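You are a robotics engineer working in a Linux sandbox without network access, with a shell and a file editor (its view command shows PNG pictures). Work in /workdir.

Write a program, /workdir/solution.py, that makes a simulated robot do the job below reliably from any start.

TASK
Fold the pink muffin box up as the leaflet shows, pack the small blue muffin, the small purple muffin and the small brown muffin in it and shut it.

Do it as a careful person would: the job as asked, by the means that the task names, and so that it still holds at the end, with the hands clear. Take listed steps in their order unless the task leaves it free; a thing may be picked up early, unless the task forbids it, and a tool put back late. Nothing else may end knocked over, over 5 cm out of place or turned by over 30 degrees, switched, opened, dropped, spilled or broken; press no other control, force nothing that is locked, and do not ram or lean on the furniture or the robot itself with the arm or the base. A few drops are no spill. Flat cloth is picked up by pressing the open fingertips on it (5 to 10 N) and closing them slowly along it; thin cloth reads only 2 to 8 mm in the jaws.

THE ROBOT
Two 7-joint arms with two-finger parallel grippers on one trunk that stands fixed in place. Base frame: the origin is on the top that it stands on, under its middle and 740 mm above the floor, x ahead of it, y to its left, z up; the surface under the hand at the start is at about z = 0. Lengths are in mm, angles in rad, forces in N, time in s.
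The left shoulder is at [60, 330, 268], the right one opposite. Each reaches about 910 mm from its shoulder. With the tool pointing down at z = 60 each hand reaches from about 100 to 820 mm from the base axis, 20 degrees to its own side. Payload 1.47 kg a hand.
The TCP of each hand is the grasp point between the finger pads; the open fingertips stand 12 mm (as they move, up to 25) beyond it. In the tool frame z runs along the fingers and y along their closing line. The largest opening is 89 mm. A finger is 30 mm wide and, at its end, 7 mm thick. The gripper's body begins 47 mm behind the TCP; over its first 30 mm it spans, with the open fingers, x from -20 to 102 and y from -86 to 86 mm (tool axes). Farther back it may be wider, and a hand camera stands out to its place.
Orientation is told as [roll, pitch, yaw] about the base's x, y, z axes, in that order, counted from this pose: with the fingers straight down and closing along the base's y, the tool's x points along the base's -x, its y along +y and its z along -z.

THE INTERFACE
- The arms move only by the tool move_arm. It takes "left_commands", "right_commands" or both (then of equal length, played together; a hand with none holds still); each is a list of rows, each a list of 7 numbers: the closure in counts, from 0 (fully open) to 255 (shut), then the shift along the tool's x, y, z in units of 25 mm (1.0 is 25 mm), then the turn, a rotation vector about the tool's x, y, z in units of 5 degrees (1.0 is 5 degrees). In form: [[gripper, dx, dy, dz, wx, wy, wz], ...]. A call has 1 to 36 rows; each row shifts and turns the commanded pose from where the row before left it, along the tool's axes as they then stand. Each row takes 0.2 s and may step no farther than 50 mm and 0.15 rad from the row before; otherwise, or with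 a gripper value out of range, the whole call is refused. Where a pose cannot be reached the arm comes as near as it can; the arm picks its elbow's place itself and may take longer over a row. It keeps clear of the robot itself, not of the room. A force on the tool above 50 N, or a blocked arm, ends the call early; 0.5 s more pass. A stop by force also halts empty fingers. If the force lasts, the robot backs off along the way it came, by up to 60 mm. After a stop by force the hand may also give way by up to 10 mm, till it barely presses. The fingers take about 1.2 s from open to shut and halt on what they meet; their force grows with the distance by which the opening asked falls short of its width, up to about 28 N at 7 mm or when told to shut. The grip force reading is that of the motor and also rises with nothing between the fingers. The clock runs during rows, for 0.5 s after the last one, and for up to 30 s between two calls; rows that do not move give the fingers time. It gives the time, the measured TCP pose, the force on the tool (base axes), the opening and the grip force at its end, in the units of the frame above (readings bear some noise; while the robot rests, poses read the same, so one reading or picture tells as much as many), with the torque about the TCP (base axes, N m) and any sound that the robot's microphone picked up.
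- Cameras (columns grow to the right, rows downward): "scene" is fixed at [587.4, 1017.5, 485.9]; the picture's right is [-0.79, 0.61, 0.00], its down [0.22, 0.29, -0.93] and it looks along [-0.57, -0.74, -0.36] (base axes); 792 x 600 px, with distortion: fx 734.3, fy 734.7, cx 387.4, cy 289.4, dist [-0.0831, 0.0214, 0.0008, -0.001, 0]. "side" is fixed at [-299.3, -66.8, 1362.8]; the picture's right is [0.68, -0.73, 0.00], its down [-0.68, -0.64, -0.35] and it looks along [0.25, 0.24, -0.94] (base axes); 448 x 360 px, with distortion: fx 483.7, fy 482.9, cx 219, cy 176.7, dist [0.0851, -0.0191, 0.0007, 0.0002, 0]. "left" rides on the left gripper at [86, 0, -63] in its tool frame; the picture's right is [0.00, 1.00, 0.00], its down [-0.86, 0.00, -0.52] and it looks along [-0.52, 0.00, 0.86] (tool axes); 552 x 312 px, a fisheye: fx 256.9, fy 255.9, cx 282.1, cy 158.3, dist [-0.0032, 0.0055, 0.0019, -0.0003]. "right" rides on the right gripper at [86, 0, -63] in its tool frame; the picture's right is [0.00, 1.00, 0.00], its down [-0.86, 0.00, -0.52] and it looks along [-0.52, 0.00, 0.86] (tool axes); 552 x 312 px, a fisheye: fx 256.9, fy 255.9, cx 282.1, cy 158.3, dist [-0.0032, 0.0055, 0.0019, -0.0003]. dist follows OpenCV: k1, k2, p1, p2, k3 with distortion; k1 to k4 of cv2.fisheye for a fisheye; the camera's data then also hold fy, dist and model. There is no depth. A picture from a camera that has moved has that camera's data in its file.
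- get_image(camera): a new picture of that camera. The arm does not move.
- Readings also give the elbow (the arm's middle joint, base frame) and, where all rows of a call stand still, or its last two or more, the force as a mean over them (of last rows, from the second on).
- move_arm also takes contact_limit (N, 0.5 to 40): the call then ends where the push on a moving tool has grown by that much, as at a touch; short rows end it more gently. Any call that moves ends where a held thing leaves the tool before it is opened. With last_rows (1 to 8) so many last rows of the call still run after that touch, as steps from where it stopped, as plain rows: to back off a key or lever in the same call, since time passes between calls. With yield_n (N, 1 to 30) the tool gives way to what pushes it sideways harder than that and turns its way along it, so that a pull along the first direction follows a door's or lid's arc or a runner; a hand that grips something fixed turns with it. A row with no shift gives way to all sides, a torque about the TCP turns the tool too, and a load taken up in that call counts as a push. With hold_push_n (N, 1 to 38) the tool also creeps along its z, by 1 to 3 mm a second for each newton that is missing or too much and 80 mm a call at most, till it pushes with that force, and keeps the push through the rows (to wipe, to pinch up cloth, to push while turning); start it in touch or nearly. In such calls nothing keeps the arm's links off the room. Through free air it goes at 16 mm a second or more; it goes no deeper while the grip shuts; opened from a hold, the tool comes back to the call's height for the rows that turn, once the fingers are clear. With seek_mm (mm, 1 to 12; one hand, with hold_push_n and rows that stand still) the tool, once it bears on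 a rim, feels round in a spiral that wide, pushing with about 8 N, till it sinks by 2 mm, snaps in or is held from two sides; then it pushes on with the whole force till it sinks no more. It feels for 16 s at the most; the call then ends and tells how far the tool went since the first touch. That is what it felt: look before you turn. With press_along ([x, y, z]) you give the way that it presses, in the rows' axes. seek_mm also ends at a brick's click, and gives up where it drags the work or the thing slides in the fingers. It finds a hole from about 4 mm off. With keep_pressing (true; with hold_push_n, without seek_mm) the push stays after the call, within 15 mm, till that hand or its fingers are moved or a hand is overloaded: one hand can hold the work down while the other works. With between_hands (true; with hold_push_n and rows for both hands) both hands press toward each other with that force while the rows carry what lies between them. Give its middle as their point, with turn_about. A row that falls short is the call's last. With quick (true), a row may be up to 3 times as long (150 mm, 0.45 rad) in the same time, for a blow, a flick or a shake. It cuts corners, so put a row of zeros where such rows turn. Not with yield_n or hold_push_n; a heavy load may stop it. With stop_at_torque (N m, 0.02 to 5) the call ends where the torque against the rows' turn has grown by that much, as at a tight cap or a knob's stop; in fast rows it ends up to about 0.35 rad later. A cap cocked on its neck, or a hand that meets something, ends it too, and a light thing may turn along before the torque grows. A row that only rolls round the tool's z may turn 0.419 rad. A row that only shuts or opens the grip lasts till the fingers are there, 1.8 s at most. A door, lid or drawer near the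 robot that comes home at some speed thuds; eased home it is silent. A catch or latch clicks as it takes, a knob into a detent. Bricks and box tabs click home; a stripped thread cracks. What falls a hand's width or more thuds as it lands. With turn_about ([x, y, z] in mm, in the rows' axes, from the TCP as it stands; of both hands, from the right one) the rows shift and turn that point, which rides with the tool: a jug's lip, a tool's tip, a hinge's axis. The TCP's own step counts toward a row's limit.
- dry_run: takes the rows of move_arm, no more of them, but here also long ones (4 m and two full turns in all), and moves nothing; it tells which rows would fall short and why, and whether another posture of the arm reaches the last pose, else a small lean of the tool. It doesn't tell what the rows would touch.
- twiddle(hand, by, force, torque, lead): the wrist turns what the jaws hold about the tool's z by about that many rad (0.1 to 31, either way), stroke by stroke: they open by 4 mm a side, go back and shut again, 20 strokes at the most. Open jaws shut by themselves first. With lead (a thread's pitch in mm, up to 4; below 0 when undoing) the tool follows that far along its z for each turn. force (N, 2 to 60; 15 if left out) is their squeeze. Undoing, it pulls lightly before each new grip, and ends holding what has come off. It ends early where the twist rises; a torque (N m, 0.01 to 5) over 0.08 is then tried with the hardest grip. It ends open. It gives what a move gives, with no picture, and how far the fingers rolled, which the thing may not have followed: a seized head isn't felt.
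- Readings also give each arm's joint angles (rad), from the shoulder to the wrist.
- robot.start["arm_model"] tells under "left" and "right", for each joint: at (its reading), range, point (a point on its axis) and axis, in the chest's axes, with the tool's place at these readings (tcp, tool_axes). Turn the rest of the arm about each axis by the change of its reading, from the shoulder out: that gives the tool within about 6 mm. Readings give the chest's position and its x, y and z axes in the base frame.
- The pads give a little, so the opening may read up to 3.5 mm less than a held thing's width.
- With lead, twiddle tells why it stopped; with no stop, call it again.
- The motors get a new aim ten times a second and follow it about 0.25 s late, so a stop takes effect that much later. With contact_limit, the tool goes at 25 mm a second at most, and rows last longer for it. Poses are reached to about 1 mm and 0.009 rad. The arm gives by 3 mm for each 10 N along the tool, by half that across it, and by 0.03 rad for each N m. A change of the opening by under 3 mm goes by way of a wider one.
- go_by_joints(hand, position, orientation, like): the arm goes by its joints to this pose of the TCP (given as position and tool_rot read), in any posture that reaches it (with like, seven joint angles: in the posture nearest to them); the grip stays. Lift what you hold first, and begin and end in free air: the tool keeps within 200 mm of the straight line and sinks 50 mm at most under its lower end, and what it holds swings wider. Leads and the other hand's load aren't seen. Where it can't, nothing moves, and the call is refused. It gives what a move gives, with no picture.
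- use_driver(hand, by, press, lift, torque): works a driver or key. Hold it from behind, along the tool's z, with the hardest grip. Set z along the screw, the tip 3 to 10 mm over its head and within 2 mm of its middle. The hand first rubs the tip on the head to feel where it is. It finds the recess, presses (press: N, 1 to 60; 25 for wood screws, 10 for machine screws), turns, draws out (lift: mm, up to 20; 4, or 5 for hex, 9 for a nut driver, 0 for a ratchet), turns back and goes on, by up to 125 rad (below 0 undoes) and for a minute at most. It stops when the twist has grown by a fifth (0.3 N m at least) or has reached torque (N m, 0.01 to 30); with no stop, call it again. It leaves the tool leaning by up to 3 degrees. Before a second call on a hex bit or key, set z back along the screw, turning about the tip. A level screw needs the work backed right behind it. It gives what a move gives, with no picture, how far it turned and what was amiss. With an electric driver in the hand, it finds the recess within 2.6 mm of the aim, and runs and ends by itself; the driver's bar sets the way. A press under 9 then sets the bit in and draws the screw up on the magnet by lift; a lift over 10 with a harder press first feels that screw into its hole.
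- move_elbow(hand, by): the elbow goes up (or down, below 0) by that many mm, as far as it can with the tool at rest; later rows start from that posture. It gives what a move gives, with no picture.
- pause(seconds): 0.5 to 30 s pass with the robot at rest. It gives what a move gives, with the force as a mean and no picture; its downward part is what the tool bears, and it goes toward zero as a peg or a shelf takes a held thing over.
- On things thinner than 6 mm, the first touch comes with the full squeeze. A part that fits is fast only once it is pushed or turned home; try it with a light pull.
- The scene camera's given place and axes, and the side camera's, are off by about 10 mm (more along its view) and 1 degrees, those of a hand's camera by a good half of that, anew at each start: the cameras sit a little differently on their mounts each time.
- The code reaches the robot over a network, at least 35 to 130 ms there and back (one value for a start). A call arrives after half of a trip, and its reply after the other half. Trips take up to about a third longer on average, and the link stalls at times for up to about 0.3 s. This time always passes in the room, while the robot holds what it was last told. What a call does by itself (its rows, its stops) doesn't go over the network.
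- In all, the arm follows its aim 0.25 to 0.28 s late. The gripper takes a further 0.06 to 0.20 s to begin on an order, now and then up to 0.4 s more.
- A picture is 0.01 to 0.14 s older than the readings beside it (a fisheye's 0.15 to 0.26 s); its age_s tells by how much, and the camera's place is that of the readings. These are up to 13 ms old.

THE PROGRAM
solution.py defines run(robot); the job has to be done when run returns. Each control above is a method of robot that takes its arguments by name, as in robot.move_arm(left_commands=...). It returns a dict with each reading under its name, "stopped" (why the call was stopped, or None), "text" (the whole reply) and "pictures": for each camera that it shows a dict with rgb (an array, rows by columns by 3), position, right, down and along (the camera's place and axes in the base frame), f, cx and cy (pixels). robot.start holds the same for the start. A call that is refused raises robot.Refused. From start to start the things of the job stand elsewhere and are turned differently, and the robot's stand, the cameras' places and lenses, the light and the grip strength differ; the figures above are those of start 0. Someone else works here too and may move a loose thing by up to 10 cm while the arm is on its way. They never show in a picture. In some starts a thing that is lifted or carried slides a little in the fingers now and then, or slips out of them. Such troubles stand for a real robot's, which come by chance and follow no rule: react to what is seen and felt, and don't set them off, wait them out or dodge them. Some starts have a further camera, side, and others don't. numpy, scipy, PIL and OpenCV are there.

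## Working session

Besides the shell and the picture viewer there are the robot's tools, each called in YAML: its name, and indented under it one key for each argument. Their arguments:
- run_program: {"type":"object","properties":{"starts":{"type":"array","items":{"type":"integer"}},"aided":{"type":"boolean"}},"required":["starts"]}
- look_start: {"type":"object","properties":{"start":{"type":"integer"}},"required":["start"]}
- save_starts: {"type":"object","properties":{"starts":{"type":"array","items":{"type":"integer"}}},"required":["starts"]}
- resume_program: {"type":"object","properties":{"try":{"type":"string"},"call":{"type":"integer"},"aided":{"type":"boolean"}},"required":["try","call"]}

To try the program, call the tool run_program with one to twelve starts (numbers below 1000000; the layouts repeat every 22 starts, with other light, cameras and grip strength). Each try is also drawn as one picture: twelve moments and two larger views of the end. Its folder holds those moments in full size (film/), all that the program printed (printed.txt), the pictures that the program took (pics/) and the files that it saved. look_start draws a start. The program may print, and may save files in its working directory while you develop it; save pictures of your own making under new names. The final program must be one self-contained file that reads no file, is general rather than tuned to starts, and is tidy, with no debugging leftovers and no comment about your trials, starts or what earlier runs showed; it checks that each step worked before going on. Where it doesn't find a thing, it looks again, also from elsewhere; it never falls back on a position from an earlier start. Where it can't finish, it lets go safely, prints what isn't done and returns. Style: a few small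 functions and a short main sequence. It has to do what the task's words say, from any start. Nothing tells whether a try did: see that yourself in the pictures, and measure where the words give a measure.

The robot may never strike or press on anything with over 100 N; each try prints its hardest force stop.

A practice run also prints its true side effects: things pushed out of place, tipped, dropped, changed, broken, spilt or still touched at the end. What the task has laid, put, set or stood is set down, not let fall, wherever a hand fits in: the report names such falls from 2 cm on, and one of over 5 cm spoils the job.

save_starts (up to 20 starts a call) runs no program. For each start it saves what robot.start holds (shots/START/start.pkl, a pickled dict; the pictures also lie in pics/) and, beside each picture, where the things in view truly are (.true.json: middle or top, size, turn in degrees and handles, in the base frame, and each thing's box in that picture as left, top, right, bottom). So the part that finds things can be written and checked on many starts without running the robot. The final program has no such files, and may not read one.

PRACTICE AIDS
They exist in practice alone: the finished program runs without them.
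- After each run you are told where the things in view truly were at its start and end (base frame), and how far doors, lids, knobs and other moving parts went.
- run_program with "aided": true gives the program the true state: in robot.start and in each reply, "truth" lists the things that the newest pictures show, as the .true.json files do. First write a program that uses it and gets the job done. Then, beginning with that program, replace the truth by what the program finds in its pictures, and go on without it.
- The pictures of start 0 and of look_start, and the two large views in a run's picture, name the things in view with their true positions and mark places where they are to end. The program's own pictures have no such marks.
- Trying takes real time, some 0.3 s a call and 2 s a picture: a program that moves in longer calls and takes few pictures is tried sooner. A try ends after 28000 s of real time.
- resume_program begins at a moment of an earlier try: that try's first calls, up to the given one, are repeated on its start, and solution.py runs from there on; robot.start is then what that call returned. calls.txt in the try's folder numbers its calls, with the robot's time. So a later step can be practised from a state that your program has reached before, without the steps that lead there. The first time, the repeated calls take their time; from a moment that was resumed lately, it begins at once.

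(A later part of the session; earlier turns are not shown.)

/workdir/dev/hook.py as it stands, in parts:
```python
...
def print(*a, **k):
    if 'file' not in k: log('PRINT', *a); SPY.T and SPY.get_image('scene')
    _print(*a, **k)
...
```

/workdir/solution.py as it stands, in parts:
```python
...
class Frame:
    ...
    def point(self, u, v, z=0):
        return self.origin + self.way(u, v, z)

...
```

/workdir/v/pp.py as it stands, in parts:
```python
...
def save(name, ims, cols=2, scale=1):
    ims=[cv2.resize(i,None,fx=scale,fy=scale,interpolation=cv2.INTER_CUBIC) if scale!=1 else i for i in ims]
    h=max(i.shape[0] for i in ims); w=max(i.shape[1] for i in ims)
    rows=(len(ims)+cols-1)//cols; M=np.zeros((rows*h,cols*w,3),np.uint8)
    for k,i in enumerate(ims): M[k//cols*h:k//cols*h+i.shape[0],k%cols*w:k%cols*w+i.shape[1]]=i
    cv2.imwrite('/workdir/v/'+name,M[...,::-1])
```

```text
start 6010: the program ran to its end; ended at 847 s after 461 calls; force stops 0; side effects: none; picture: runs/071_start6010/film.png
truly, at the start (base frame, mm): pink muffin box middle [162.0, 118.0, 2.0], turned -168.0 degrees; small blue muffin middle [234.0, 593.0, 21.0], turned -51.0 degrees; pink muffin box inside top [162.0, 116.0, 3.0], turned -168.0 degrees; small purple muffin middle [171.0, 531.0, 21.0], turned 19.0 degrees; small brown muffin middle [98.0, 481.0, 21.0], turned 89.0 degrees; box leaflet middle [425.0, 66.0, 133.0], turned -89.0 degrees; pink muffin box left back ear middle [284.0, 35.0, 2.0], turned to 0.0 degrees (shut 90.0, open 0.0); pink muffin box left lid wing middle [297.0, -70.0, 2.0], turned to 0.0 degrees (shut 90.0, open 0.0); long platter middle [169.0, 534.0, 6.0], turned 129.0 degrees; folded blue t-shirt middle [292.0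, 871.0, 31.0], turned -89.0 degrees; pink muffin box left side middle [262.0, 139.0, 2.0], turned to -0.0 degrees (shut 90.0, open 0.0); folded navy t-shirt middle [295.0, 875.0, 10.0], turned -91.0 degrees; pink muffin box lid middle [207.0, -87.0, 2.0], turned to 0.0 degrees (shut 90.0, open 0.0); pink muffin box back wall middle [185.0, 13.0, 2.0], turned to -0.0 degrees (shut 90.0, open 0.0); pink muffin box left front ear middle [239.0, 244.0, 2.0], turned to -0.0 degrees (shut 90.0, open 0.0); pink muffin box lid flap middle [227.0, -182.0, 2.0], turned to 0.0 degrees (shut 90.0, open 0.0)
truly, at the end (base frame, mm): pink muffin box middle [231.0, 199.0, 2.0], turned 180.0 degrees; pink muffin box inside top [231.0, 197.0, 3.0], turned 180.0 degrees; box leaflet middle [427.0, 67.0, 133.0], turned -89.0 degrees; pink muffin box left back ear middle [279.0, 120.0, 27.0], turned to 89.5 degrees (shut 90.0, open 0.0); pink muffin box back wall middle [231.0, 117.0, 27.0], turned to 87.6 degrees (shut 90.0, open 0.0); pink muffin box lid middle [231.0, 192.0, 50.0], turned to 94.0 degrees (shut 90.0, open 0.0); pink muffin box right back ear middle [183.0, 121.0, 27.0], turned to 89.5 degrees (shut 90.0, open 0.0); pink muffin box left lid wing middle [303.0, 194.0, 31.0], turned to 92.4 degrees (shut 90.0, open 0.0); pink muffin box left side middle [308.0, 199.0, 27.0], turned to 89.7 degrees (shut 90.0, open 0.0); pink muffin box right lid wing middle [161.0, 195.0, 31.0], turned to 93.3 degrees (shut 90.0, open 0.0); pink muffin box right side middle [155.0, 200.0, 27.0], turned to 89.6 degrees (shut 90.0, open 0.0); pink muffin box wall top middle [232.0, 278.0, 53.0], turned to 86.0 degrees (shut 90.0, open 0.0); pink muffin box left front ear middle [280.0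, 277.0, 27.0], turned to 89.6 degrees (shut 90.0, open 0.0); pink muffin box inner wall middle [232.0, 274.0, 28.0], turned to 93.1 degrees (shut 90.0, open 0.0); pink muffin box front wall middle [232.0, 281.0, 27.0], turned to 89.5 degrees (shut 90.0, open 0.0); pink muffin box right front ear middle [185.0, 278.0, 27.0], turned to 89.6 degrees (shut 90.0, open 0.0)
truly, parts that move: pink muffin box left back ear turns from 90 (shut) to 0 (open) degrees: 0 at the start, -72.2 to 169 on the way, 89.5 at the end; pink muffin box left lid wing turns from 90 (shut) to 0 (open) degrees: 0 at the start, 0 to 169.6 on the way, 92.4 at the end; pink muffin box left side turns from 90 (shut) to 0 (open) degrees: -0 at the start, -0 to 159.4 on the way, 89.7 at the end; pink muffin box lid turns from 90 (shut) to 0 (open) degrees: 0 at the start, -0.7 to 94 on the way, 94 at the end; pink muffin box back wall turns from 90 (shut) to 0 (open) degrees: -0 at the start, -0.9 to 90.5 on the way, 87.6 at the end; pink muffin box left front ear turns from 90 (shut) to 0 (open) degrees: -0 at the start, -72.2 to 170.2 on the way, 89.6 at the end; pink muffin box lid flap turns from 90 (shut) to 0 (open) degrees: 0 at the start, 0 to 130.5 on the way, 85.8 at the end; pink muffin box inner wall turns from 90 (shut) to 0 (open) degrees: 0 at the start, 0 to 154.8 on the way, 93.1 at the end
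The box is folded, packed and shut.

start 6016: the program ran to its end; ended at 858 s after 495 calls; force stops 0; side effects: none; picture: runs/071_start6016/film.png
truly, at the start (base frame, mm): pink muffin box middle [123.0, 125.0, 2.0], turned 180.0 degrees; small blue muffin middle [216.0, 472.0, 21.0], turned -133.0 degrees; pink muffin box inside top [123.0, 123.0, 3.0], turned 180.0 degrees; small purple muffin middle [147.0, 526.0, 21.0], turned -63.0 degrees; small brown muffin middle [88.0, 593.0, 21.0], turned 7.0 degrees; box leaflet middle [384.0, 133.0, 133.0], turned -92.0 degrees; pink muffin box left back ear middle [225.0, 18.0, 2.0], turned to 0.0 degrees (shut 90.0, open 0.0); pink muffin box left side middle [225.0, 125.0, 2.0], turned to -0.0 degrees (shut 90.0, open 0.0); pink muffin box left lid wing middle [215.0, -88.0, 2.0], turned to 0.0 degrees (shut 90.0, open 0.0); pink muffin box left front ear middle [225.0, 232.0, 2.0], turned to -0.0 degrees (shut 90.0, open 0.0); long platter middle [150.0, 529.0, 6.0], turned 47.0 degrees; folded blue t-shirt middle [292.0, 871.0, 31.0], turned -89.0 degrees; pink muffin box back wall middle [123.0, 18.0, 2.0], turned to -0.0 degrees (shut 90.0, open 0.0); folded navy t-shirt middle [295.0, 875.0, 10.0], turned -91.0 degrees; pink muffin box lid middle [123.0, -84.0, 2.0], turned to 0.0 degrees (shut 90.0, open 0.0)
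truly, at the end (base frame, mm): pink muffin box middle [190.0, 190.0, 2.0], turned 179.0 degrees; small blue muffin middle [223.0, 211.0, 20.0], turned -171.0 degrees; pink muffin box inside top [190.0, 188.0, 3.0], turned 179.0 degrees; small purple muffin middle [160.0, 214.0, 20.0], turned -131.0 degrees; small brown muffin middle [192.0, 157.0, 20.0], turned -168.0 degrees; box leaflet middle [389.0, 134.0, 133.0], turned -92.0 degrees; pink muffin box left back ear middle [238.0, 111.0, 27.0], turned to 89.5 degrees (shut 90.0, open 0.0); pink muffin box lid middle [190.0, 183.0, 50.0], turned to 94.1 degrees (shut 90.0, open 0.0); pink muffin box left lid wing middle [262.0, 185.0, 30.0], turned to 91.8 degrees (shut 90.0, open 0.0); pink muffin box left side middle [267.0, 189.0, 27.0], turned to 90.0 degrees (shut 90.0, open 0.0); pink muffin box back wall middle [190.0, 107.0, 27.0], turned to 87.6 degrees (shut 90.0, open 0.0); pink muffin box right back ear middle [142.0, 112.0, 27.0], turned to 89.4 degrees (shut 90.0, open 0.0); pink muffin box wall top middle [191.0, 268.0, 53.0], turned to 86.0 degrees (shut 90.0, open 0.0); pink muffin box left front ear middle [238.0, 268.0, 27.0], turned to 89.6 degrees (shut 90.0, open 0.0); pink muffin box right lid wing middle [118.0, 186.0, 30.0], turned to 90.2 degrees (shut 90.0, open 0.0); pink muffin box lid flap middle [191.0, 260.0, 27.0], turned to 85.6 degrees (shut 90.0, open 0.0)
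truly, parts that move: pink muffin box left back ear turns from 90 (shut) to 0 (open) degrees: 0 at the start, -74.5 to 170.2 on the way, 89.5 at the end; pink muffin box left side turns from 90 (shut) to 0 (open) degrees: -0 at the start, -0 to 159.9 on the way, 90 at the end; pink muffin box left lid wing turns from 90 (shut) to 0 (open) degrees: 0 at the start, 0 to 171.9 on the way, 91.8 at the end; pink muffin box left front ear turns from 90 (shut) to 0 (open) degrees: -0 at the start, -74.5 to 170.3 on the way, 89.6 at the end; pink muffin box back wall turns from 90 (shut) to 0 (open) degrees: -0 at the start, -0.6 to 90.5 on the way, 87.6 at the end; pink muffin box lid turns from 90 (shut) to 0 (open) degrees: 0 at the start, -0.7 to 94.1 on the way, 94.1 at the end; pink muffin box inner wall turns from 90 (shut) to 0 (open) degrees: 0 at the start, 0 to 154.8 on the way, 93.2 at the end; pink muffin box wall top turns from 90 (shut) to 0 (open) degrees: -0 at the start, -0.4 to 89.5 on the way, 86 at the end
The box is folded, packed and shut.

start 6020: the program ran to its end; ended at 857 s after 482 calls; force stops 0; side effects: none; picture: runs/071_start6020/film.png
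truly, at the start (base frame, mm): pink muffin box middle [159.0, 117.0, 2.0], turned 171.0 degrees; small blue muffin middle [58.0, 506.0, 21.0], turned 119.0 degrees; pink muffin box inside top [159.0, 116.0, 3.0], turned 171.0 degrees; small purple muffin middle [131.0, 556.0, 21.0], turned -171.0 degrees; small brown muffin middle [212.0, 592.0, 21.0], turned -101.0 degrees; box leaflet middle [429.0, 196.0, 133.0], turned -91.0 degrees; pink muffin box left side middle [260.0, 101.0, 2.0], turned to -0.0 degrees (shut 90.0, open 0.0); pink muffin box left back ear middle [242.0, -5.0, 2.0], turned to 0.0 degrees (shut 90.0, open 0.0); pink muffin box left front ear middle [277.0, 207.0, 2.0], turned to -0.0 degrees (shut 90.0, open 0.0); long platter middle [133.0, 553.0, 6.0], turned -61.0 degrees; pink muffin box left lid wing middle [215.0, -107.0, 2.0], turned to 0.0 degrees (shut 90.0, open 0.0); pink muffin box back wall middle [141.0, 11.0, 2.0], turned to -0.0 degrees (shut 90.0, open 0.0); pink muffin box front wall middle [177.0, 223.0, 2.0], turned to -0.0 degrees (shut 90.0, open 0.0); folded blue t-shirt middle [292.0, 871.0, 31.0], turned -89.0 degrees; pink muffin box wall top middle [181.0, 252.0, 2.0], turned to -0.0 degrees (shut 90.0, open 0.0); pink muffin box inner wall middle [186.0, 280.0, 2.0], turned to 0.0 degrees (shut 90.0, open 0.0)
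truly, at the end (base frame, mm): pink muffin box middle [242.0, 209.0, 2.0], turned 180.0 degrees; small blue muffin middle [274.0, 233.0, 20.0], turned 28.0 degrees; pink muffin box inside top [242.0, 207.0, 3.0], turned 180.0 degrees; small purple muffin middle [208.0, 233.0, 20.0], turned 116.0 degrees; box leaflet middle [433.0, 191.0, 133.0], turned -90.0 degrees; pink muffin box lid middle [242.0, 202.0, 50.0], turned to 94.2 degrees (shut 90.0, open 0.0); pink muffin box left back ear middle [290.0, 130.0, 27.0], turned to 89.5 degrees (shut 90.0, open 0.0); pink muffin box back wall middle [242.0, 126.0, 27.0], turned to 87.6 degrees (shut 90.0, open 0.0); pink muffin box left lid wing middle [313.0, 204.0, 30.0], turned to 93.3 degrees (shut 90.0, open 0.0); pink muffin box left side middle [319.0, 208.0, 27.0], turned to 90.1 degrees (shut 90.0, open 0.0); pink muffin box wall top middle [242.0, 287.0, 53.0], turned to 86.4 degrees (shut 90.0, open 0.0); pink muffin box right lid wing middle [170.0, 204.0, 30.0], turned to 90.3 degrees (shut 90.0, open 0.0); pink muffin box right side middle [166.0, 209.0, 27.0], turned to 90.3 degrees (shut 90.0, open 0.0); pink muffin box left front ear middle [290.0, 287.0, 27.0], turned to 89.6 degrees (shut 90.0, open 0.0); pink muffin box lid flap middle [242.0, 279.0, 27.0], turned to 85.6 degrees (shut 90.0, open 0.0); pink muffin box inner wall middle [242.0, 283.0, 28.0], turned to 92.8 degrees (shut 90.0, open 0.0)
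truly, parts that move: pink muffin box left side turns from 90 (shut) to 0 (open) degrees: -0 at the start, -0 to 159.8 on the way, 90.1 at the end; pink muffin box left back ear turns from 90 (shut) to 0 (open) degrees: 0 at the start, -73.9 to 169.4 on the way, 89.5 at the end; pink muffin box left front ear turns from 90 (shut) to 0 (open) degrees: -0 at the start, -74 to 170.1 on the way, 89.6 at the end; pink muffin box left lid wing turns from 90 (shut) to 0 (open) degrees: 0 at the start, 0 to 172 on the way, 93.3 at the end; pink muffin box back wall turns from 90 (shut) to 0 (open) degrees: -0 at the start, -0.9 to 90.5 on the way, 87.6 at the end; pink muffin box front wall turns from 90 (shut) to 0 (open) degrees: -0 at the start, -0.2 to 90.6 on the way, 89.4 at the end; pink muffin box wall top turns from 90 (shut) to 0 (open) degrees: -0 at the start, -0.8 to 89.4 on the way, 86.4 at the end; pink muffin box inner wall turns from 90 (shut) to 0 (open) degrees: 0 at the start, 0 to 154.8 on the way, 92.8 at the end
The box is folded, packed and shut.

start 6022: the program ran to its end; ended at 868 s after 484 calls; force stops 0; side effects: none; picture: runs/071_start6022/film.png
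truly, at the start (base frame, mm): pink muffin box middle [122.0, -170.0, 2.0], turned 166.0 degrees; small blue muffin middle [221.0, 132.0, 21.0], turned -175.0 degrees; pink muffin box inside top [122.0, -172.0, 3.0], turned 166.0 degrees; small purple muffin middle [205.0, 219.0, 21.0], turned -105.0 degrees; small brown muffin middle [206.0, 307.0, 21.0], turned -35.0 degrees; box leaflet middle [388.0, -192.0, 133.0], turned -85.0 degrees; long platter middle [209.0, 219.0, 6.0], turned 5.0 degrees; pink muffin box left front ear middle [248.0, -92.0, 2.0], turned to -0.0 degrees (shut 90.0, open 0.0); pink muffin box left side middle [221.0, -196.0, 2.0], turned to -0.0 degrees (shut 90.0, open 0.0); pink muffin box inner wall middle [164.0, -11.0, 2.0], turned to 0.0 degrees (shut 90.0, open 0.0); pink muffin box wall top middle [156.0, -38.0, 2.0], turned to -0.0 degrees (shut 90.0, open 0.0); pink muffin box left back ear middle [194.0, -299.0, 2.0], turned to 0.0 degrees (shut 90.0, open 0.0)
truly, at the end (base frame, mm): pink muffin box middle [171.0, -87.0, 2.0], turned 179.0 degrees; small blue muffin middle [173.0, -117.0, 20.0], turned 116.0 degrees; pink muffin box inside top [171.0, -89.0, 3.0], turned 179.0 degrees; small purple muffin middle [142.0, -62.0, 20.0], turned -69.0 degrees; box leaflet middle [386.0, -194.0, 133.0], turned -84.0 degrees; pink muffin box left lid wing middle [242.0, -92.0, 31.0], turned to 92.3 degrees (shut 90.0, open 0.0); pink muffin box lid middle [171.0, -94.0, 51.0], turned to 93.6 degrees (shut 90.0, open 0.0); pink muffin box left side middle [247.0, -88.0, 27.0], turned to 90.1 degrees (shut 90.0, open 0.0); pink muffin box left back ear middle [218.0, -166.0, 27.0], turned to 89.5 degrees (shut 90.0, open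 0.0); pink muffin box back wall middle [170.0, -170.0, 27.0], turned to 87.6 degrees (shut 90.0, open 0.0); pink muffin box wall top middle [172.0, -9.0, 53.0], turned to 88.1 degrees (shut 90.0, open 0.0); pink muffin box left front ear middle [219.0, -9.0, 27.0], turned to 89.6 degrees (shut 90.0, open 0.0); pink muffin box lid flap middle [172.0, -17.0, 28.0], turned to 86.1 degrees (shut 90.0, open 0.0); pink muffin box right back ear middle [122.0, -165.0, 27.0], turned to 89.7 degrees (shut 90.0, open 0.0); pink muffin box inner wall middle [172.0, -12.0, 28.0], turned to 91.1 degrees (shut 90.0, open 0.0); pink muffin box front wall middle [172.0, -5.0, 27.0], turned to 89.4 degrees (shut 90.0, open 0.0)
truly, parts that move: pink muffin box left front ear turns from 90 (shut) to 0 (open) degrees: -0 at the start, -75.6 to 169.3 on the way, 89.6 at the end; pink muffin box left side turns from 90 (shut) to 0 (open) degrees: -0 at the start, -0 to 160.2 on the way, 90.1 at the end; pink muffin box inner wall turns from 90 (shut) to 0 (open) degrees: 0 at the start, 0 to 154.7 on the way, 91.1 at the end; pink muffin box wall top turns from 90 (shut) to 0 (open) degrees: -0 at the start, -0.6 to 90.9 on the way, 88.1 at the end; pink muffin box left back ear turns from 90 (shut) to 0 (open) degrees: 0 at the start, -75.5 to 170.2 on the way, 89.5 at the end; pink muffin box front wall turns from 90 (shut) to 0 (open) degrees: -0 at the start, -0.2 to 90.6 on the way, 89.4 at the end; pink muffin box back wall turns from 90 (shut) to 0 (open) degrees: -0 at the start, -1.4 to 90.5 on the way, 87.6 at the end; pink muffin box left lid wing turns from 90 (shut) to 0 (open) degrees: 0 at the start, 0 to 169.6 on the way, 92.3 at the end
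The box is folded, packed and shut.

start 6023: the program ran to its end; ended at 840 s after 461 calls; force stops 0; side effects: none; picture: runs/071_start6023/film.png
truly, at the start (base frame, mm): pink muffin box middle [132.0, 124.0, 2.0], turned 174.0 degrees; small blue muffin middle [258.0, 522.0, 21.0], turned -86.0 degrees; pink muffin box inside top [132.0, 122.0, 3.0], turned 174.0 degrees; small purple muffin middle [171.0, 508.0, 21.0], turned -16.0 degrees; small brown muffin middle [83.0, 509.0, 21.0], turned 54.0 degrees; box leaflet middle [386.0, 157.0, 133.0], turned -89.0 degrees; folded blue t-shirt middle [292.0, 871.0, 31.0], turned -89.0 degrees; long platter middle [171.0, 512.0, 6.0], turned 94.0 degrees; folded navy t-shirt middle [295.0, 875.0, 10.0], turned -91.0 degrees; pink muffin box left back ear middle [221.0, 7.0, 2.0], turned to 0.0 degrees (shut 90.0, open 0.0); pink muffin box left side middle [233.0, 113.0, 2.0], turned to -0.0 degrees (shut 90.0, open 0.0); pink muffin box left front ear middle [245.0, 220.0, 2.0], turned to -0.0 degrees (shut 90.0, open 0.0); pink muffin box left lid wing middle [200.0, -97.0, 2.0], turned to 0.0 degrees (shut 90.0, open 0.0)
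truly, at the end (base frame, mm): pink muffin box middle [199.0, 194.0, 2.0], turned 178.0 degrees; small blue muffin middle [198.0, 164.0, 20.0], turned 138.0 degrees; pink muffin box inside top [199.0, 192.0, 3.0], turned 178.0 degrees; small brown muffin middle [228.0, 216.0, 20.0], turned -31.0 degrees; box leaflet middle [395.0, 162.0, 133.0], turned -89.0 degrees; pink muffin box lid middle [199.0, 187.0, 51.0], turned to 93.6 degrees (shut 90.0, open 0.0); pink muffin box left back ear middle [244.0, 113.0, 27.0], turned to 89.5 degrees (shut 90.0, open 0.0); pink muffin box left lid wing middle [270.0, 187.0, 31.0], turned to 92.9 degrees (shut 90.0, open 0.0); pink muffin box left side middle [275.0, 191.0, 27.0], turned to 89.7 degrees (shut 90.0, open 0.0); pink muffin box back wall middle [196.0, 111.0, 27.0], turned to 87.6 degrees (shut 90.0, open 0.0); pink muffin box wall top middle [202.0, 272.0, 53.0], turned to 87.7 degrees (shut 90.0, open 0.0); pink muffin box left front ear middle [249.0, 270.0, 27.0], turned to 89.6 degrees (shut 90.0, open 0.0); pink muffin box right lid wing middle [128.0, 192.0, 31.0], turned to 93.1 degrees (shut 90.0, open 0.0); pink muffin box lid flap middle [202.0, 264.0, 28.0], turned to 86.1 degrees (shut 90.0, open 0.0); pink muffin box inner wall middle [202.0, 268.0, 28.0], turned to 91.5 degrees (shut 90.0, open 0.0); pink muffin box right side middle [122.0, 197.0, 27.0], turned to 89.5 degrees (shut 90.0, open 0.0)
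truly, parts that move: pink muffin box left back ear turns from 90 (shut) to 0 (open) degrees: 0 at the start, -75.2 to 169.4 on the way, 89.5 at the end; pink muffin box left side turns from 90 (shut) to 0 (open) degrees: -0 at the start, -0 to 160.1 on the way, 89.7 at the end; pink muffin box left front ear turns from 90 (shut) to 0 (open) degrees: -0 at the start, -75.2 to 171.6 on the way, 89.6 at the end; pink muffin box left lid wing turns from 90 (shut) to 0 (open) degrees: 0 at the start, 0 to 172 on the way, 92.9 at the end; pink muffin box inner wall turns from 90 (shut) to 0 (open) degrees: 0 at the start, 0 to 154.8 on the way, 91.5 at the end; pink muffin box wall top turns from 90 (shut) to 0 (open) degrees: -0 at the start, -0.4 to 90.6 on the way, 87.7 at the end; pink muffin box back wall turns from 90 (shut) to 0 (open) degrees: -0 at the start, -1.3 to 90.5 on the way, 87.6 at the end; pink muffin box lid turns from 90 (shut) to 0 (open) degrees: 0 at the start, -0.6 to 93.7 on the way, 93.6 at the end
The box is folded, packed and shut.

start 6025: the program ran to its end; ended at 880 s after 480 calls; force stops 0; side effects: none; picture: runs/071_start6025/film.png
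truly, at the start (base frame, mm): pink muffin box middle [150.0, 98.0, 2.0], turned 177.0 degrees; small blue muffin middle [251.0, 609.0, 21.0], turned -54.0 degrees; pink muffin box inside top [150.0, 96.0, 3.0], turned 177.0 degrees; small purple muffin middle [185.0, 550.0, 21.0], turned 16.0 degrees; small brown muffin middle [109.0, 505.0, 21.0], turned 86.0 degrees; box leaflet middle [418.0, 137.0, 133.0], turned -85.0 degrees; pink muffin box left back ear middle [246.0, -14.0, 2.0], turned to 0.0 degrees (shut 90.0, open 0.0); pink muffin box left side middle [252.0, 92.0, 2.0], turned to -0.0 degrees (shut 90.0, open 0.0); pink muffin box left front ear middle [258.0, 200.0, 2.0], turned to -0.0 degrees (shut 90.0, open 0.0); pink muffin box left lid wing middle [230.0, -119.0, 2.0], turned to 0.0 degrees (shut 90.0, open 0.0); pink muffin box back wall middle [144.0, -9.0, 2.0], turned to -0.0 degrees (shut 90.0, open 0.0); pink muffin box lid middle [139.0, -111.0, 2.0], turned to 0.0 degrees (shut 90.0, open 0.0); pink muffin box front wall middle [156.0, 205.0, 2.0], turned to -0.0 degrees (shut 90.0, open 0.0); long platter middle [183.0, 554.0, 6.0], turned 126.0 degrees; pink muffin box wall top middle [158.0, 234.0, 2.0], turned to -0.0 degrees (shut 90.0, open 0.0); folded blue t-shirt middle [292.0, 871.0, 31.0], turned -89.0 degrees
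truly, at the end (base frame, mm): pink muffin box middle [216.0, 191.0, 2.0], turned 180.0 degrees; small blue muffin middle [218.0, 161.0, 20.0], turned 161.0 degrees; pink muffin box inside top [216.0, 189.0, 3.0], turned 180.0 degrees; small purple muffin middle [186.0, 212.0, 20.0], turned -44.0 degrees; box leaflet middle [427.0, 133.0, 133.0], turned -85.0 degrees; pink muffin box left back ear middle [264.0, 112.0, 27.0], turned to 89.4 degrees (shut 90.0, open 0.0); pink muffin box lid middle [216.0, 184.0, 51.0], turned to 93.3 degrees (shut 90.0, open 0.0); pink muffin box back wall middle [216.0, 108.0, 27.0], turned to 87.6 degrees (shut 90.0, open 0.0); pink muffin box left lid wing middle [287.0, 187.0, 32.0], turned to 93.2 degrees (shut 90.0, open 0.0); pink muffin box left side middle [292.0, 191.0, 27.0], turned to 89.5 degrees (shut 90.0, open 0.0); pink muffin box wall top middle [216.0, 269.0, 53.0], turned to 86.5 degrees (shut 90.0, open 0.0); pink muffin box right lid wing middle [145.0, 187.0, 32.0], turned to 94.2 degrees (shut 90.0, open 0.0); pink muffin box right side middle [139.0, 191.0, 27.0], turned to 89.7 degrees (shut 90.0, open 0.0); pink muffin box left front ear middle [263.0, 269.0, 27.0], turned to 89.6 degrees (shut 90.0, open 0.0); pink muffin box lid flap middle [216.0, 261.0, 29.0], turned to 86.4 degrees (shut 90.0, open 0.0); pink muffin box inner wall middle [216.0, 265.0, 28.0], turned to 92.7 degrees (shut 90.0, open 0.0)
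truly, parts that move: pink muffin box left back ear turns from 90 (shut) to 0 (open) degrees: 0 at the start, -71.8 to 170.1 on the way, 89.4 at the end; pink muffin box left side turns from 90 (shut) to 0 (open) degrees: -0 at the start, -0 to 159.2 on the way, 89.5 at the end; pink muffin box left front ear turns from 90 (shut) to 0 (open) degrees: -0 at the start, -71.9 to 170.4 on the way, 89.6 at the end; pink muffin box left lid wing turns from 90 (shut) to 0 (open) degrees: 0 at the start, 0 to 171.2 on the way, 93.2 at the end; pink muffin box back wall turns from 90 (shut) to 0 (open) degrees: -0 at the start, -1 to 90.5 on the way, 87.6 at the end; pink muffin box lid turns from 90 (shut) to 0 (open) degrees: 0 at the start, -0.7 to 93.3 on the way, 93.3 at the end; pink muffin box front wall turns from 90 (shut) to 0 (open) degrees: -0 at the start, -0.2 to 90.6 on the way, 89.4 at the end; pink muffin box wall top turns from 90 (shut) to 0 (open) degrees: -0 at the start, -0.7 to 89.3 on the way, 86.5 at the end
The box is folded, packed and shut.

start 6026: the program ran to its end; ended at 868 s after 464 calls; force stops 0; side effects: none; picture: runs/071_start6026/film.png
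truly, at the start (base frame, mm): pink muffin box middle [163.0, 125.0, 2.0], turned 179.0 degrees; small blue muffin middle [285.0, 498.0, 21.0], turned -105.0 degrees; pink muffin box inside top [163.0, 123.0, 3.0], turned 179.0 degrees; small purple muffin middle [198.0, 513.0, 21.0], turned -35.0 degrees; small brown muffin middle [115.0, 544.0, 21.0], turned 35.0 degrees; box leaflet middle [428.0, 153.0, 133.0], turned -104.0 degrees; pink muffin box left back ear middle [262.0, 15.0, 2.0], turned to 0.0 degrees (shut 90.0, open 0.0); pink muffin box left side middle [265.0, 122.0, 2.0], turned to -0.0 degrees (shut 90.0, open 0.0); folded blue t-shirt middle [292.0, 871.0, 31.0], turned -89.0 degrees; pink muffin box left lid wing middle [249.0, -90.0, 2.0], turned to 0.0 degrees (shut 90.0, open 0.0); long platter middle [199.0, 517.0, 6.0], turned 75.0 degrees; folded navy t-shirt middle [295.0, 875.0, 10.0], turned -91.0 degrees; pink muffin box left front ear middle [267.0, 230.0, 2.0], turned to -0.0 degrees (shut 90.0, open 0.0)
truly, at the end (base frame, mm): pink muffin box middle [197.0, 194.0, 2.0], turned 179.0 degrees; small blue muffin middle [196.0, 161.0, 20.0], turned 127.0 degrees; pink muffin box inside top [197.0, 192.0, 3.0], turned 179.0 degrees; small purple muffin middle [166.0, 217.0, 20.0], turned -90.0 degrees; small brown muffin middle [226.0, 218.0, 20.0], turned -42.0 degrees; box leaflet middle [432.0, 162.0, 133.0], turned -103.0 degrees; pink muffin box lid middle [197.0, 187.0, 50.0], turned to 94.2 degrees (shut 90.0, open 0.0); pink muffin box left lid wing middle [268.0, 188.0, 30.0], turned to 92.8 degrees (shut 90.0, open 0.0); pink muffin box left back ear middle [243.0, 114.0, 27.0], turned to 89.5 degrees (shut 90.0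, open 0.0); pink muffin box left side middle [273.0, 192.0, 27.0], turned to 90.1 degrees (shut 90.0, open 0.0); pink muffin box back wall middle [195.0, 111.0, 27.0], turned to 87.6 degrees (shut 90.0, open 0.0); pink muffin box wall top middle [199.0, 272.0, 53.0], turned to 85.4 degrees (shut 90.0, open 0.0); pink muffin box right back ear middle [147.0, 116.0, 27.0], turned to 89.6 degrees (shut 90.0, open 0.0); pink muffin box left front ear middle [246.0, 271.0, 27.0], turned to 89.6 degrees (shut 90.0, open 0.0); pink muffin box lid flap middle [198.0, 264.0, 26.0], turned to 85.5 degrees (shut 90.0, open 0.0); pink muffin box inner wall middle [198.0, 269.0, 28.0], turned to 93.8 degrees (shut 90.0, open 0.0)
truly, parts that move: pink muffin box left back ear turns from 90 (shut) to 0 (open) degrees: 0 at the start, -73.2 to 169.1 on the way, 89.5 at the end; pink muffin box left side turns from 90 (shut) to 0 (open) degrees: -0 at the start, -0 to 159.6 on the way, 90.1 at the end; pink muffin box left lid wing turns from 90 (shut) to 0 (open) degrees: 0 at the start, 0 to 170.5 on the way, 92.8 at the end; pink muffin box left front ear turns from 90 (shut) to 0 (open) degrees: -0 at the start, -73.3 to 170.7 on the way, 89.6 at the end; pink muffin box inner wall turns from 90 (shut) to 0 (open) degrees: 0 at the start, 0 to 154.8 on the way, 93.8 at the end; pink muffin box wall top turns from 90 (shut) to 0 (open) degrees: -0 at the start, -0.9 to 88.2 on the way, 85.4 at the end; pink muffin box front wall turns from 90 (shut) to 0 (open) degrees: -0 at the start, -0.2 to 90.6 on the way, 89.5 at the end; pink muffin box back wall turns from 90 (shut) to 0 (open) degrees: -0 at the start, -0.6 to 90.5 on the way, 87.6 at the end
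The box is folded, packed and shut.

start 6027: the program ran to its end; ended at 803 s after 446 calls; force stops 0; side effects: none; picture: runs/071_start6027/film.png
truly, at the start (base frame, mm): pink muffin box middle [150.0, 141.0, 2.0], turned 174.0 degrees; small blue muffin middle [32.0, 527.0, 21.0], turned 74.0 degrees; pink muffin box inside top [150.0, 140.0, 3.0], turned 174.0 degrees; small purple muffin middle [118.0, 510.0, 21.0], turned 144.0 degrees; small brown muffin middle [201.0, 478.0, 21.0], turned -146.0 degrees; box leaflet middle [417.0, 168.0, 133.0], turned -108.0 degrees; pink muffin box left back ear middle [241.0, 25.0, 2.0], turned to 0.0 degrees (shut 90.0, open 0.0); pink muffin box left side middle [252.0, 131.0, 2.0], turned to -0.0 degrees (shut 90.0, open 0.0); long platter middle [117.0, 506.0, 6.0], turned -106.0 degrees; folded blue t-shirt middle [292.0, 871.0, 31.0], turned -89.0 degrees; pink muffin box left lid wing middle [220.0, -79.0, 2.0], turned to 0.0 degrees (shut 90.0, open 0.0); folded navy t-shirt middle [295.0, 875.0, 10.0], turned -91.0 degrees; pink muffin box left front ear middle [262.0, 238.0, 2.0], turned to -0.0 degrees (shut 90.0, open 0.0); pink muffin box back wall middle [139.0, 35.0, 2.0], turned to -0.0 degrees (shut 90.0, open 0.0); pink muffin box lid middle [129.0, -67.0, 2.0], turned to 0.0 degrees (shut 90.0, open 0.0); pink muffin box front wall middle [161.0, 248.0, 2.0], turned to -0.0 degrees (shut 90.0, open 0.0)
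truly, at the end (base frame, mm): pink muffin box middle [171.0, 185.0, 2.0], turned -180.0 degrees; small blue muffin middle [141.0, 211.0, 20.0], turned -32.0 degrees; pink muffin box inside top [171.0, 183.0, 3.0], turned -180.0 degrees; small purple muffin middle [202.0, 208.0, 20.0], turned 73.0 degrees; small brown muffin middle [172.0, 154.0, 20.0], turned 79.0 degrees; box leaflet middle [420.0, 176.0, 133.0], turned -106.0 degrees; pink muffin box left lid wing middle [242.0, 181.0, 31.0], turned to 91.5 degrees (shut 90.0, open 0.0); pink muffin box lid middle [171.0, 178.0, 51.0], turned to 93.7 degrees (shut 90.0, open 0.0); pink muffin box left side middle [247.0, 185.0, 27.0], turned to 90.5 degrees (shut 90.0, open 0.0); pink muffin box left back ear middle [218.0, 106.0, 27.0], turned to 89.5 degrees (shut 90.0, open 0.0); pink muffin box wall top middle [171.0, 263.0, 53.0], turned to 85.6 degrees (shut 90.0, open 0.0); pink muffin box back wall middle [171.0, 102.0, 27.0], turned to 87.6 degrees (shut 90.0, open 0.0); pink muffin box left front ear middle [217.0, 263.0, 27.0], turned to 89.6 degrees (shut 90.0, open 0.0); pink muffin box lid flap middle [171.0, 255.0, 28.0], turned to 86.1 degrees (shut 90.0, open 0.0); pink muffin box inner wall middle [171.0, 259.0, 28.0], turned to 93.6 degrees (shut 90.0, open 0.0); pink muffin box right back ear middle [123.0, 106.0, 27.0], turned to 89.5 degrees (shut 90.0, open 0.0)
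truly, parts that move: pink muffin box left back ear turns from 90 (shut) to 0 (open) degrees: 0 at the start, -73.4 to 170.4 on the way, 89.5 at the end; pink muffin box left side turns from 90 (shut) to 0 (open) degrees: -0 at the start, -0 to 159.7 on the way, 90.5 at the end; pink muffin box left lid wing turns from 90 (shut) to 0 (open) degrees: 0 at the start, 0 to 170 on the way, 91.5 at the end; pink muffin box left front ear turns from 90 (shut) to 0 (open) degrees: -0 at the start, -73.5 to 171.1 on the way, 89.6 at the end; pink muffin box back wall turns from 90 (shut) to 0 (open) degrees: -0 at the start, -0.8 to 90.5 on the way, 87.6 at the end; pink muffin box lid turns from 90 (shut) to 0 (open) degrees: 0 at the start, -0.7 to 93.7 on the way, 93.7 at the end; pink muffin box front wall turns from 90 (shut) to 0 (open) degrees: -0 at the start, -0.2 to 90.6 on the way, 89.5 at the end; pink muffin box inner wall turns from 90 (shut) to 0 (open) degrees: 0 at the start, 0 to 154.8 on the way, 93.6 at the end
The box is folded, packed and shut.

start 6044: the program ran to its end; ended at 862 s after 482 calls; force stops 0; side effects: none; picture: runs/071_start6044/film.png
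truly, at the start (base frame, mm): pink muffin box middle [122.0, -170.0, 2.0], turned 166.0 degrees; small blue muffin middle [221.0, 131.0, 21.0], turned -175.0 degrees; pink muffin box inside top [122.0, -172.0, 3.0], turned 166.0 degrees; small purple muffin middle [206.0, 219.0, 21.0], turned -105.0 degrees; small brown muffin middle [206.0, 307.0, 21.0], turned -35.0 degrees; box leaflet middle [388.0, -193.0, 133.0], turned -85.0 degrees; pink muffin box left front ear middle [248.0, -92.0, 2.0], turned to -0.0 degrees (shut 90.0, open 0.0); long platter middle [210.0, 219.0, 6.0], turned 5.0 degrees; pink muffin box left side middle [221.0, -196.0, 2.0], turned to -0.0 degrees (shut 90.0, open 0.0); pink muffin box wall top middle [156.0, -38.0, 2.0], turned to -0.0 degrees (shut 90.0, open 0.0); pink muffin box inner wall middle [164.0, -11.0, 2.0], turned to 0.0 degrees (shut 90.0, open 0.0); pink muffin box front wall middle [149.0, -66.0, 2.0], turned to -0.0 degrees (shut 90.0, open 0.0); pink muffin box left back ear middle [194.0, -299.0, 2.0], turned to 0.0 degrees (shut 90.0, open 0.0)
truly, at the end (base frame, mm): pink muffin box middle [184.0, -71.0, 2.0], turned 178.0 degrees; small blue muffin middle [184.0, -104.0, 20.0], turned 114.0 degrees; pink muffin box inside top [184.0, -73.0, 3.0], turned 178.0 degrees; small purple muffin middle [153.0, -46.0, 20.0], turned -69.0 degrees; small brown muffin middle [212.0, -49.0, 20.0], turned -28.0 degrees; box leaflet middle [396.0, -195.0, 133.0], turned -85.0 degrees; pink muffin box lid middle [184.0, -78.0, 52.0], turned to 93.1 degrees (shut 90.0, open 0.0); pink muffin box left lid wing middle [256.0, -78.0, 32.0], turned to 89.7 degrees (shut 90.0, open 0.0); pink muffin box left back ear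 middle [230.0, -151.0, 27.0], turned to 89.5 degrees (shut 90.0, open 0.0); pink muffin box left side middle [261.0, -74.0, 27.0], turned to 89.9 degrees (shut 90.0, open 0.0); pink muffin box back wall middle [182.0, -154.0, 27.0], turned to 87.6 degrees (shut 90.0, open 0.0); pink muffin box wall top middle [187.0, 8.0, 53.0], turned to 86.3 degrees (shut 90.0, open 0.0); pink muffin box right back ear middle [134.0, -148.0, 27.0], turned to 89.4 degrees (shut 90.0, open 0.0); pink muffin box left front ear middle [234.0, 6.0, 27.0], turned to 89.6 degrees (shut 90.0, open 0.0); pink muffin box lid flap middle [187.0, -1.0, 30.0], turned to 86.6 degrees (shut 90.0, open 0.0); pink muffin box inner wall middle [187.0, 4.0, 28.0], turned to 92.9 degrees (shut 90.0, open 0.0)
truly, parts that move: pink muffin box left front ear turns from 90 (shut) to 0 (open) degrees: -0 at the start, -73.2 to 168.3 on the way, 89.6 at the end; pink muffin box left side turns from 90 (shut) to 0 (open) degrees: -0 at the start, -0 to 159.6 on the way, 89.9 at the end; pink muffin box wall top turns from 90 (shut) to 0 (open) degrees: -0 at the start, -0.8 to 89.3 on the way, 86.3 at the end; pink muffin box inner wall turns from 90 (shut) to 0 (open) degrees: 0 at the start, 0 to 154.8 on the way, 92.9 at the end; pink muffin box front wall turns from 90 (shut) to 0 (open) degrees: -0 at the start, -0.2 to 90.5 on the way, 89.4 at the end; pink muffin box left back ear turns from 90 (shut) to 0 (open) degrees: 0 at the start, -73.2 to 169.7 on the way, 89.5 at the end; pink muffin box right front ear turns from 90 (shut) to 0 (open) degrees: -0 at the start, -75.4 to 169.5 on the way, 89.6 at the end; pink muffin box back wall turns from 90 (shut) to 0 (open) degrees: -0 at the start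, -1.5 to 90.5 on the way, 87.6 at the end
The box is folded, packed and shut.
```

```bash
cd /workdir; python3 - <<'E'
from PIL import Image, ImageDraw
import glob,os
ds=[d for d in sorted(glob.glob('runs/069_*')+glob.glob('runs/071_*')) if glob.glob(d+'/film/11_*')]
print(len(ds))
A=Image.new('RGB',(6*260,4*260)); B=Image.new('RGB',(5*320,5*240))
for i,d in enumerate(ds):
    p=sorted(glob.glob(d+'/pics/*.png'))[-5]
    im=Image.open(p).convert('RGB').crop((200,75,380,255)).resize((260,260),Image.LANCZOS).point(lambda v:min(255,int(v*1.5)))
    ImageDraw.Draw(im).text((4,4),d[-4:],fill='white'); A.paste(im,(260*(i%6),260*(i//6)))
    im=Image.open(glob.glob(d+'/film/11_*')[0]).convert('RGB').crop((100,100,500,400)).resize((320,240),Image.LANCZOS).point(lambda v:min(255,int(v*1.3)))
    ImageDraw.Draw(im).text((4,4),d[-4:],fill='white'); B.paste(im,(320*(i%5),240*(i//5)))
A.save('v/packed_all.png'); B.save('v/end_all.png')
E
cmp solution.py runs/071_start6006/solution.py && echo same; grep -c -i -E "truth|pickle|open\(" solution.py; grep -H Again runs/069_*/printed.txt runs/071_*/printed.txt | cut -c1-150
```

```text
23
same
0
runs/069_start5009/printed.txt:Again: an ear catches on the blank
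runs/069_start5009/printed.txt:Again: the right hand was stopped in row 7 (left hand): the force on the tool passed its limit at 50 N (the readings ar
runs/071_start6008/printed.txt:Again: an ear catches on the blank
```

View /workdir/v/packed_all.png

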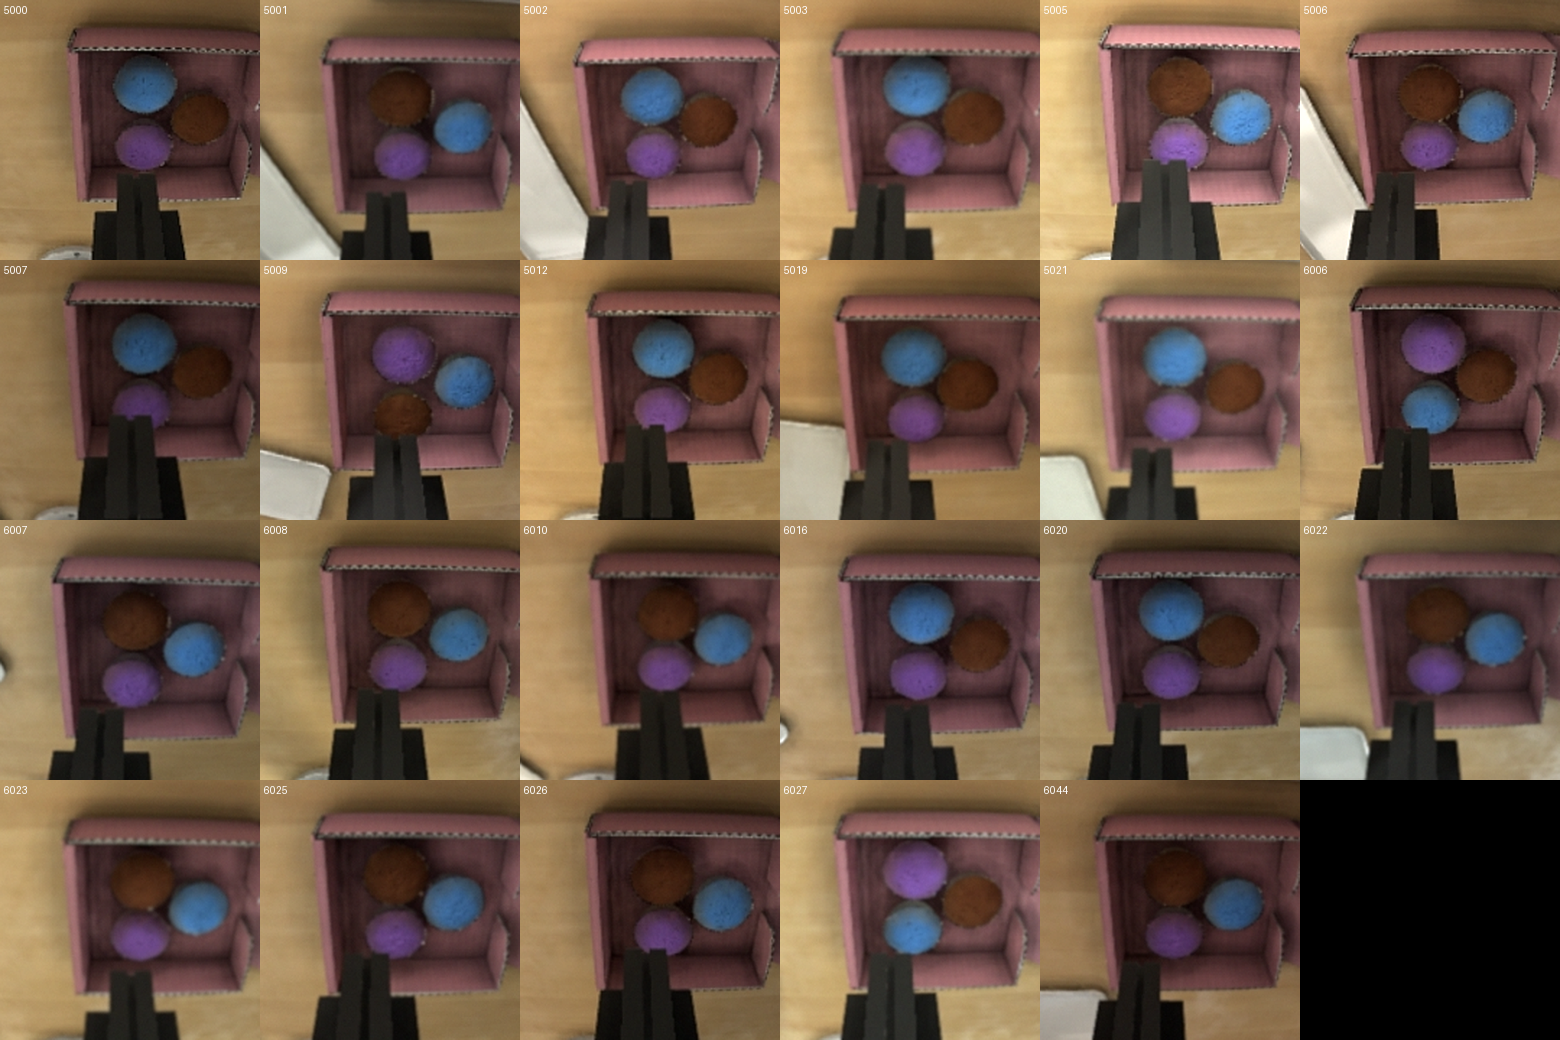

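View /workdir/v/end_all.png

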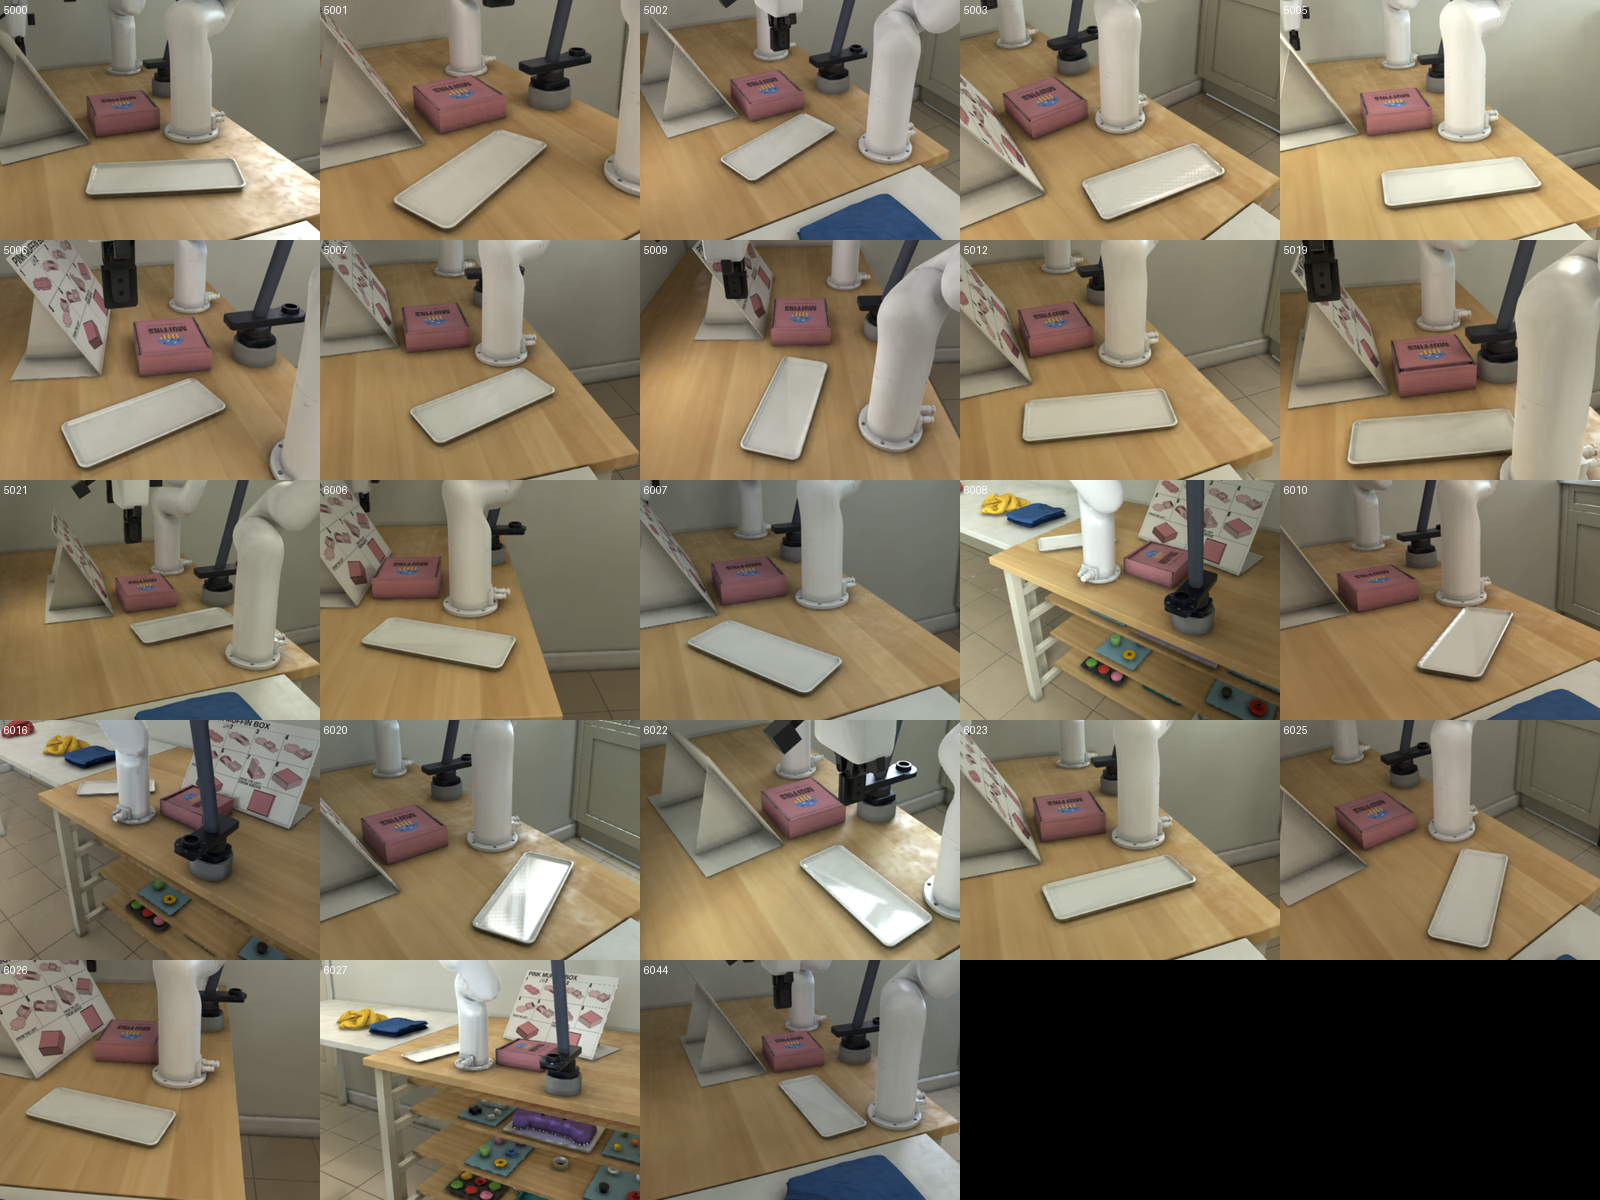

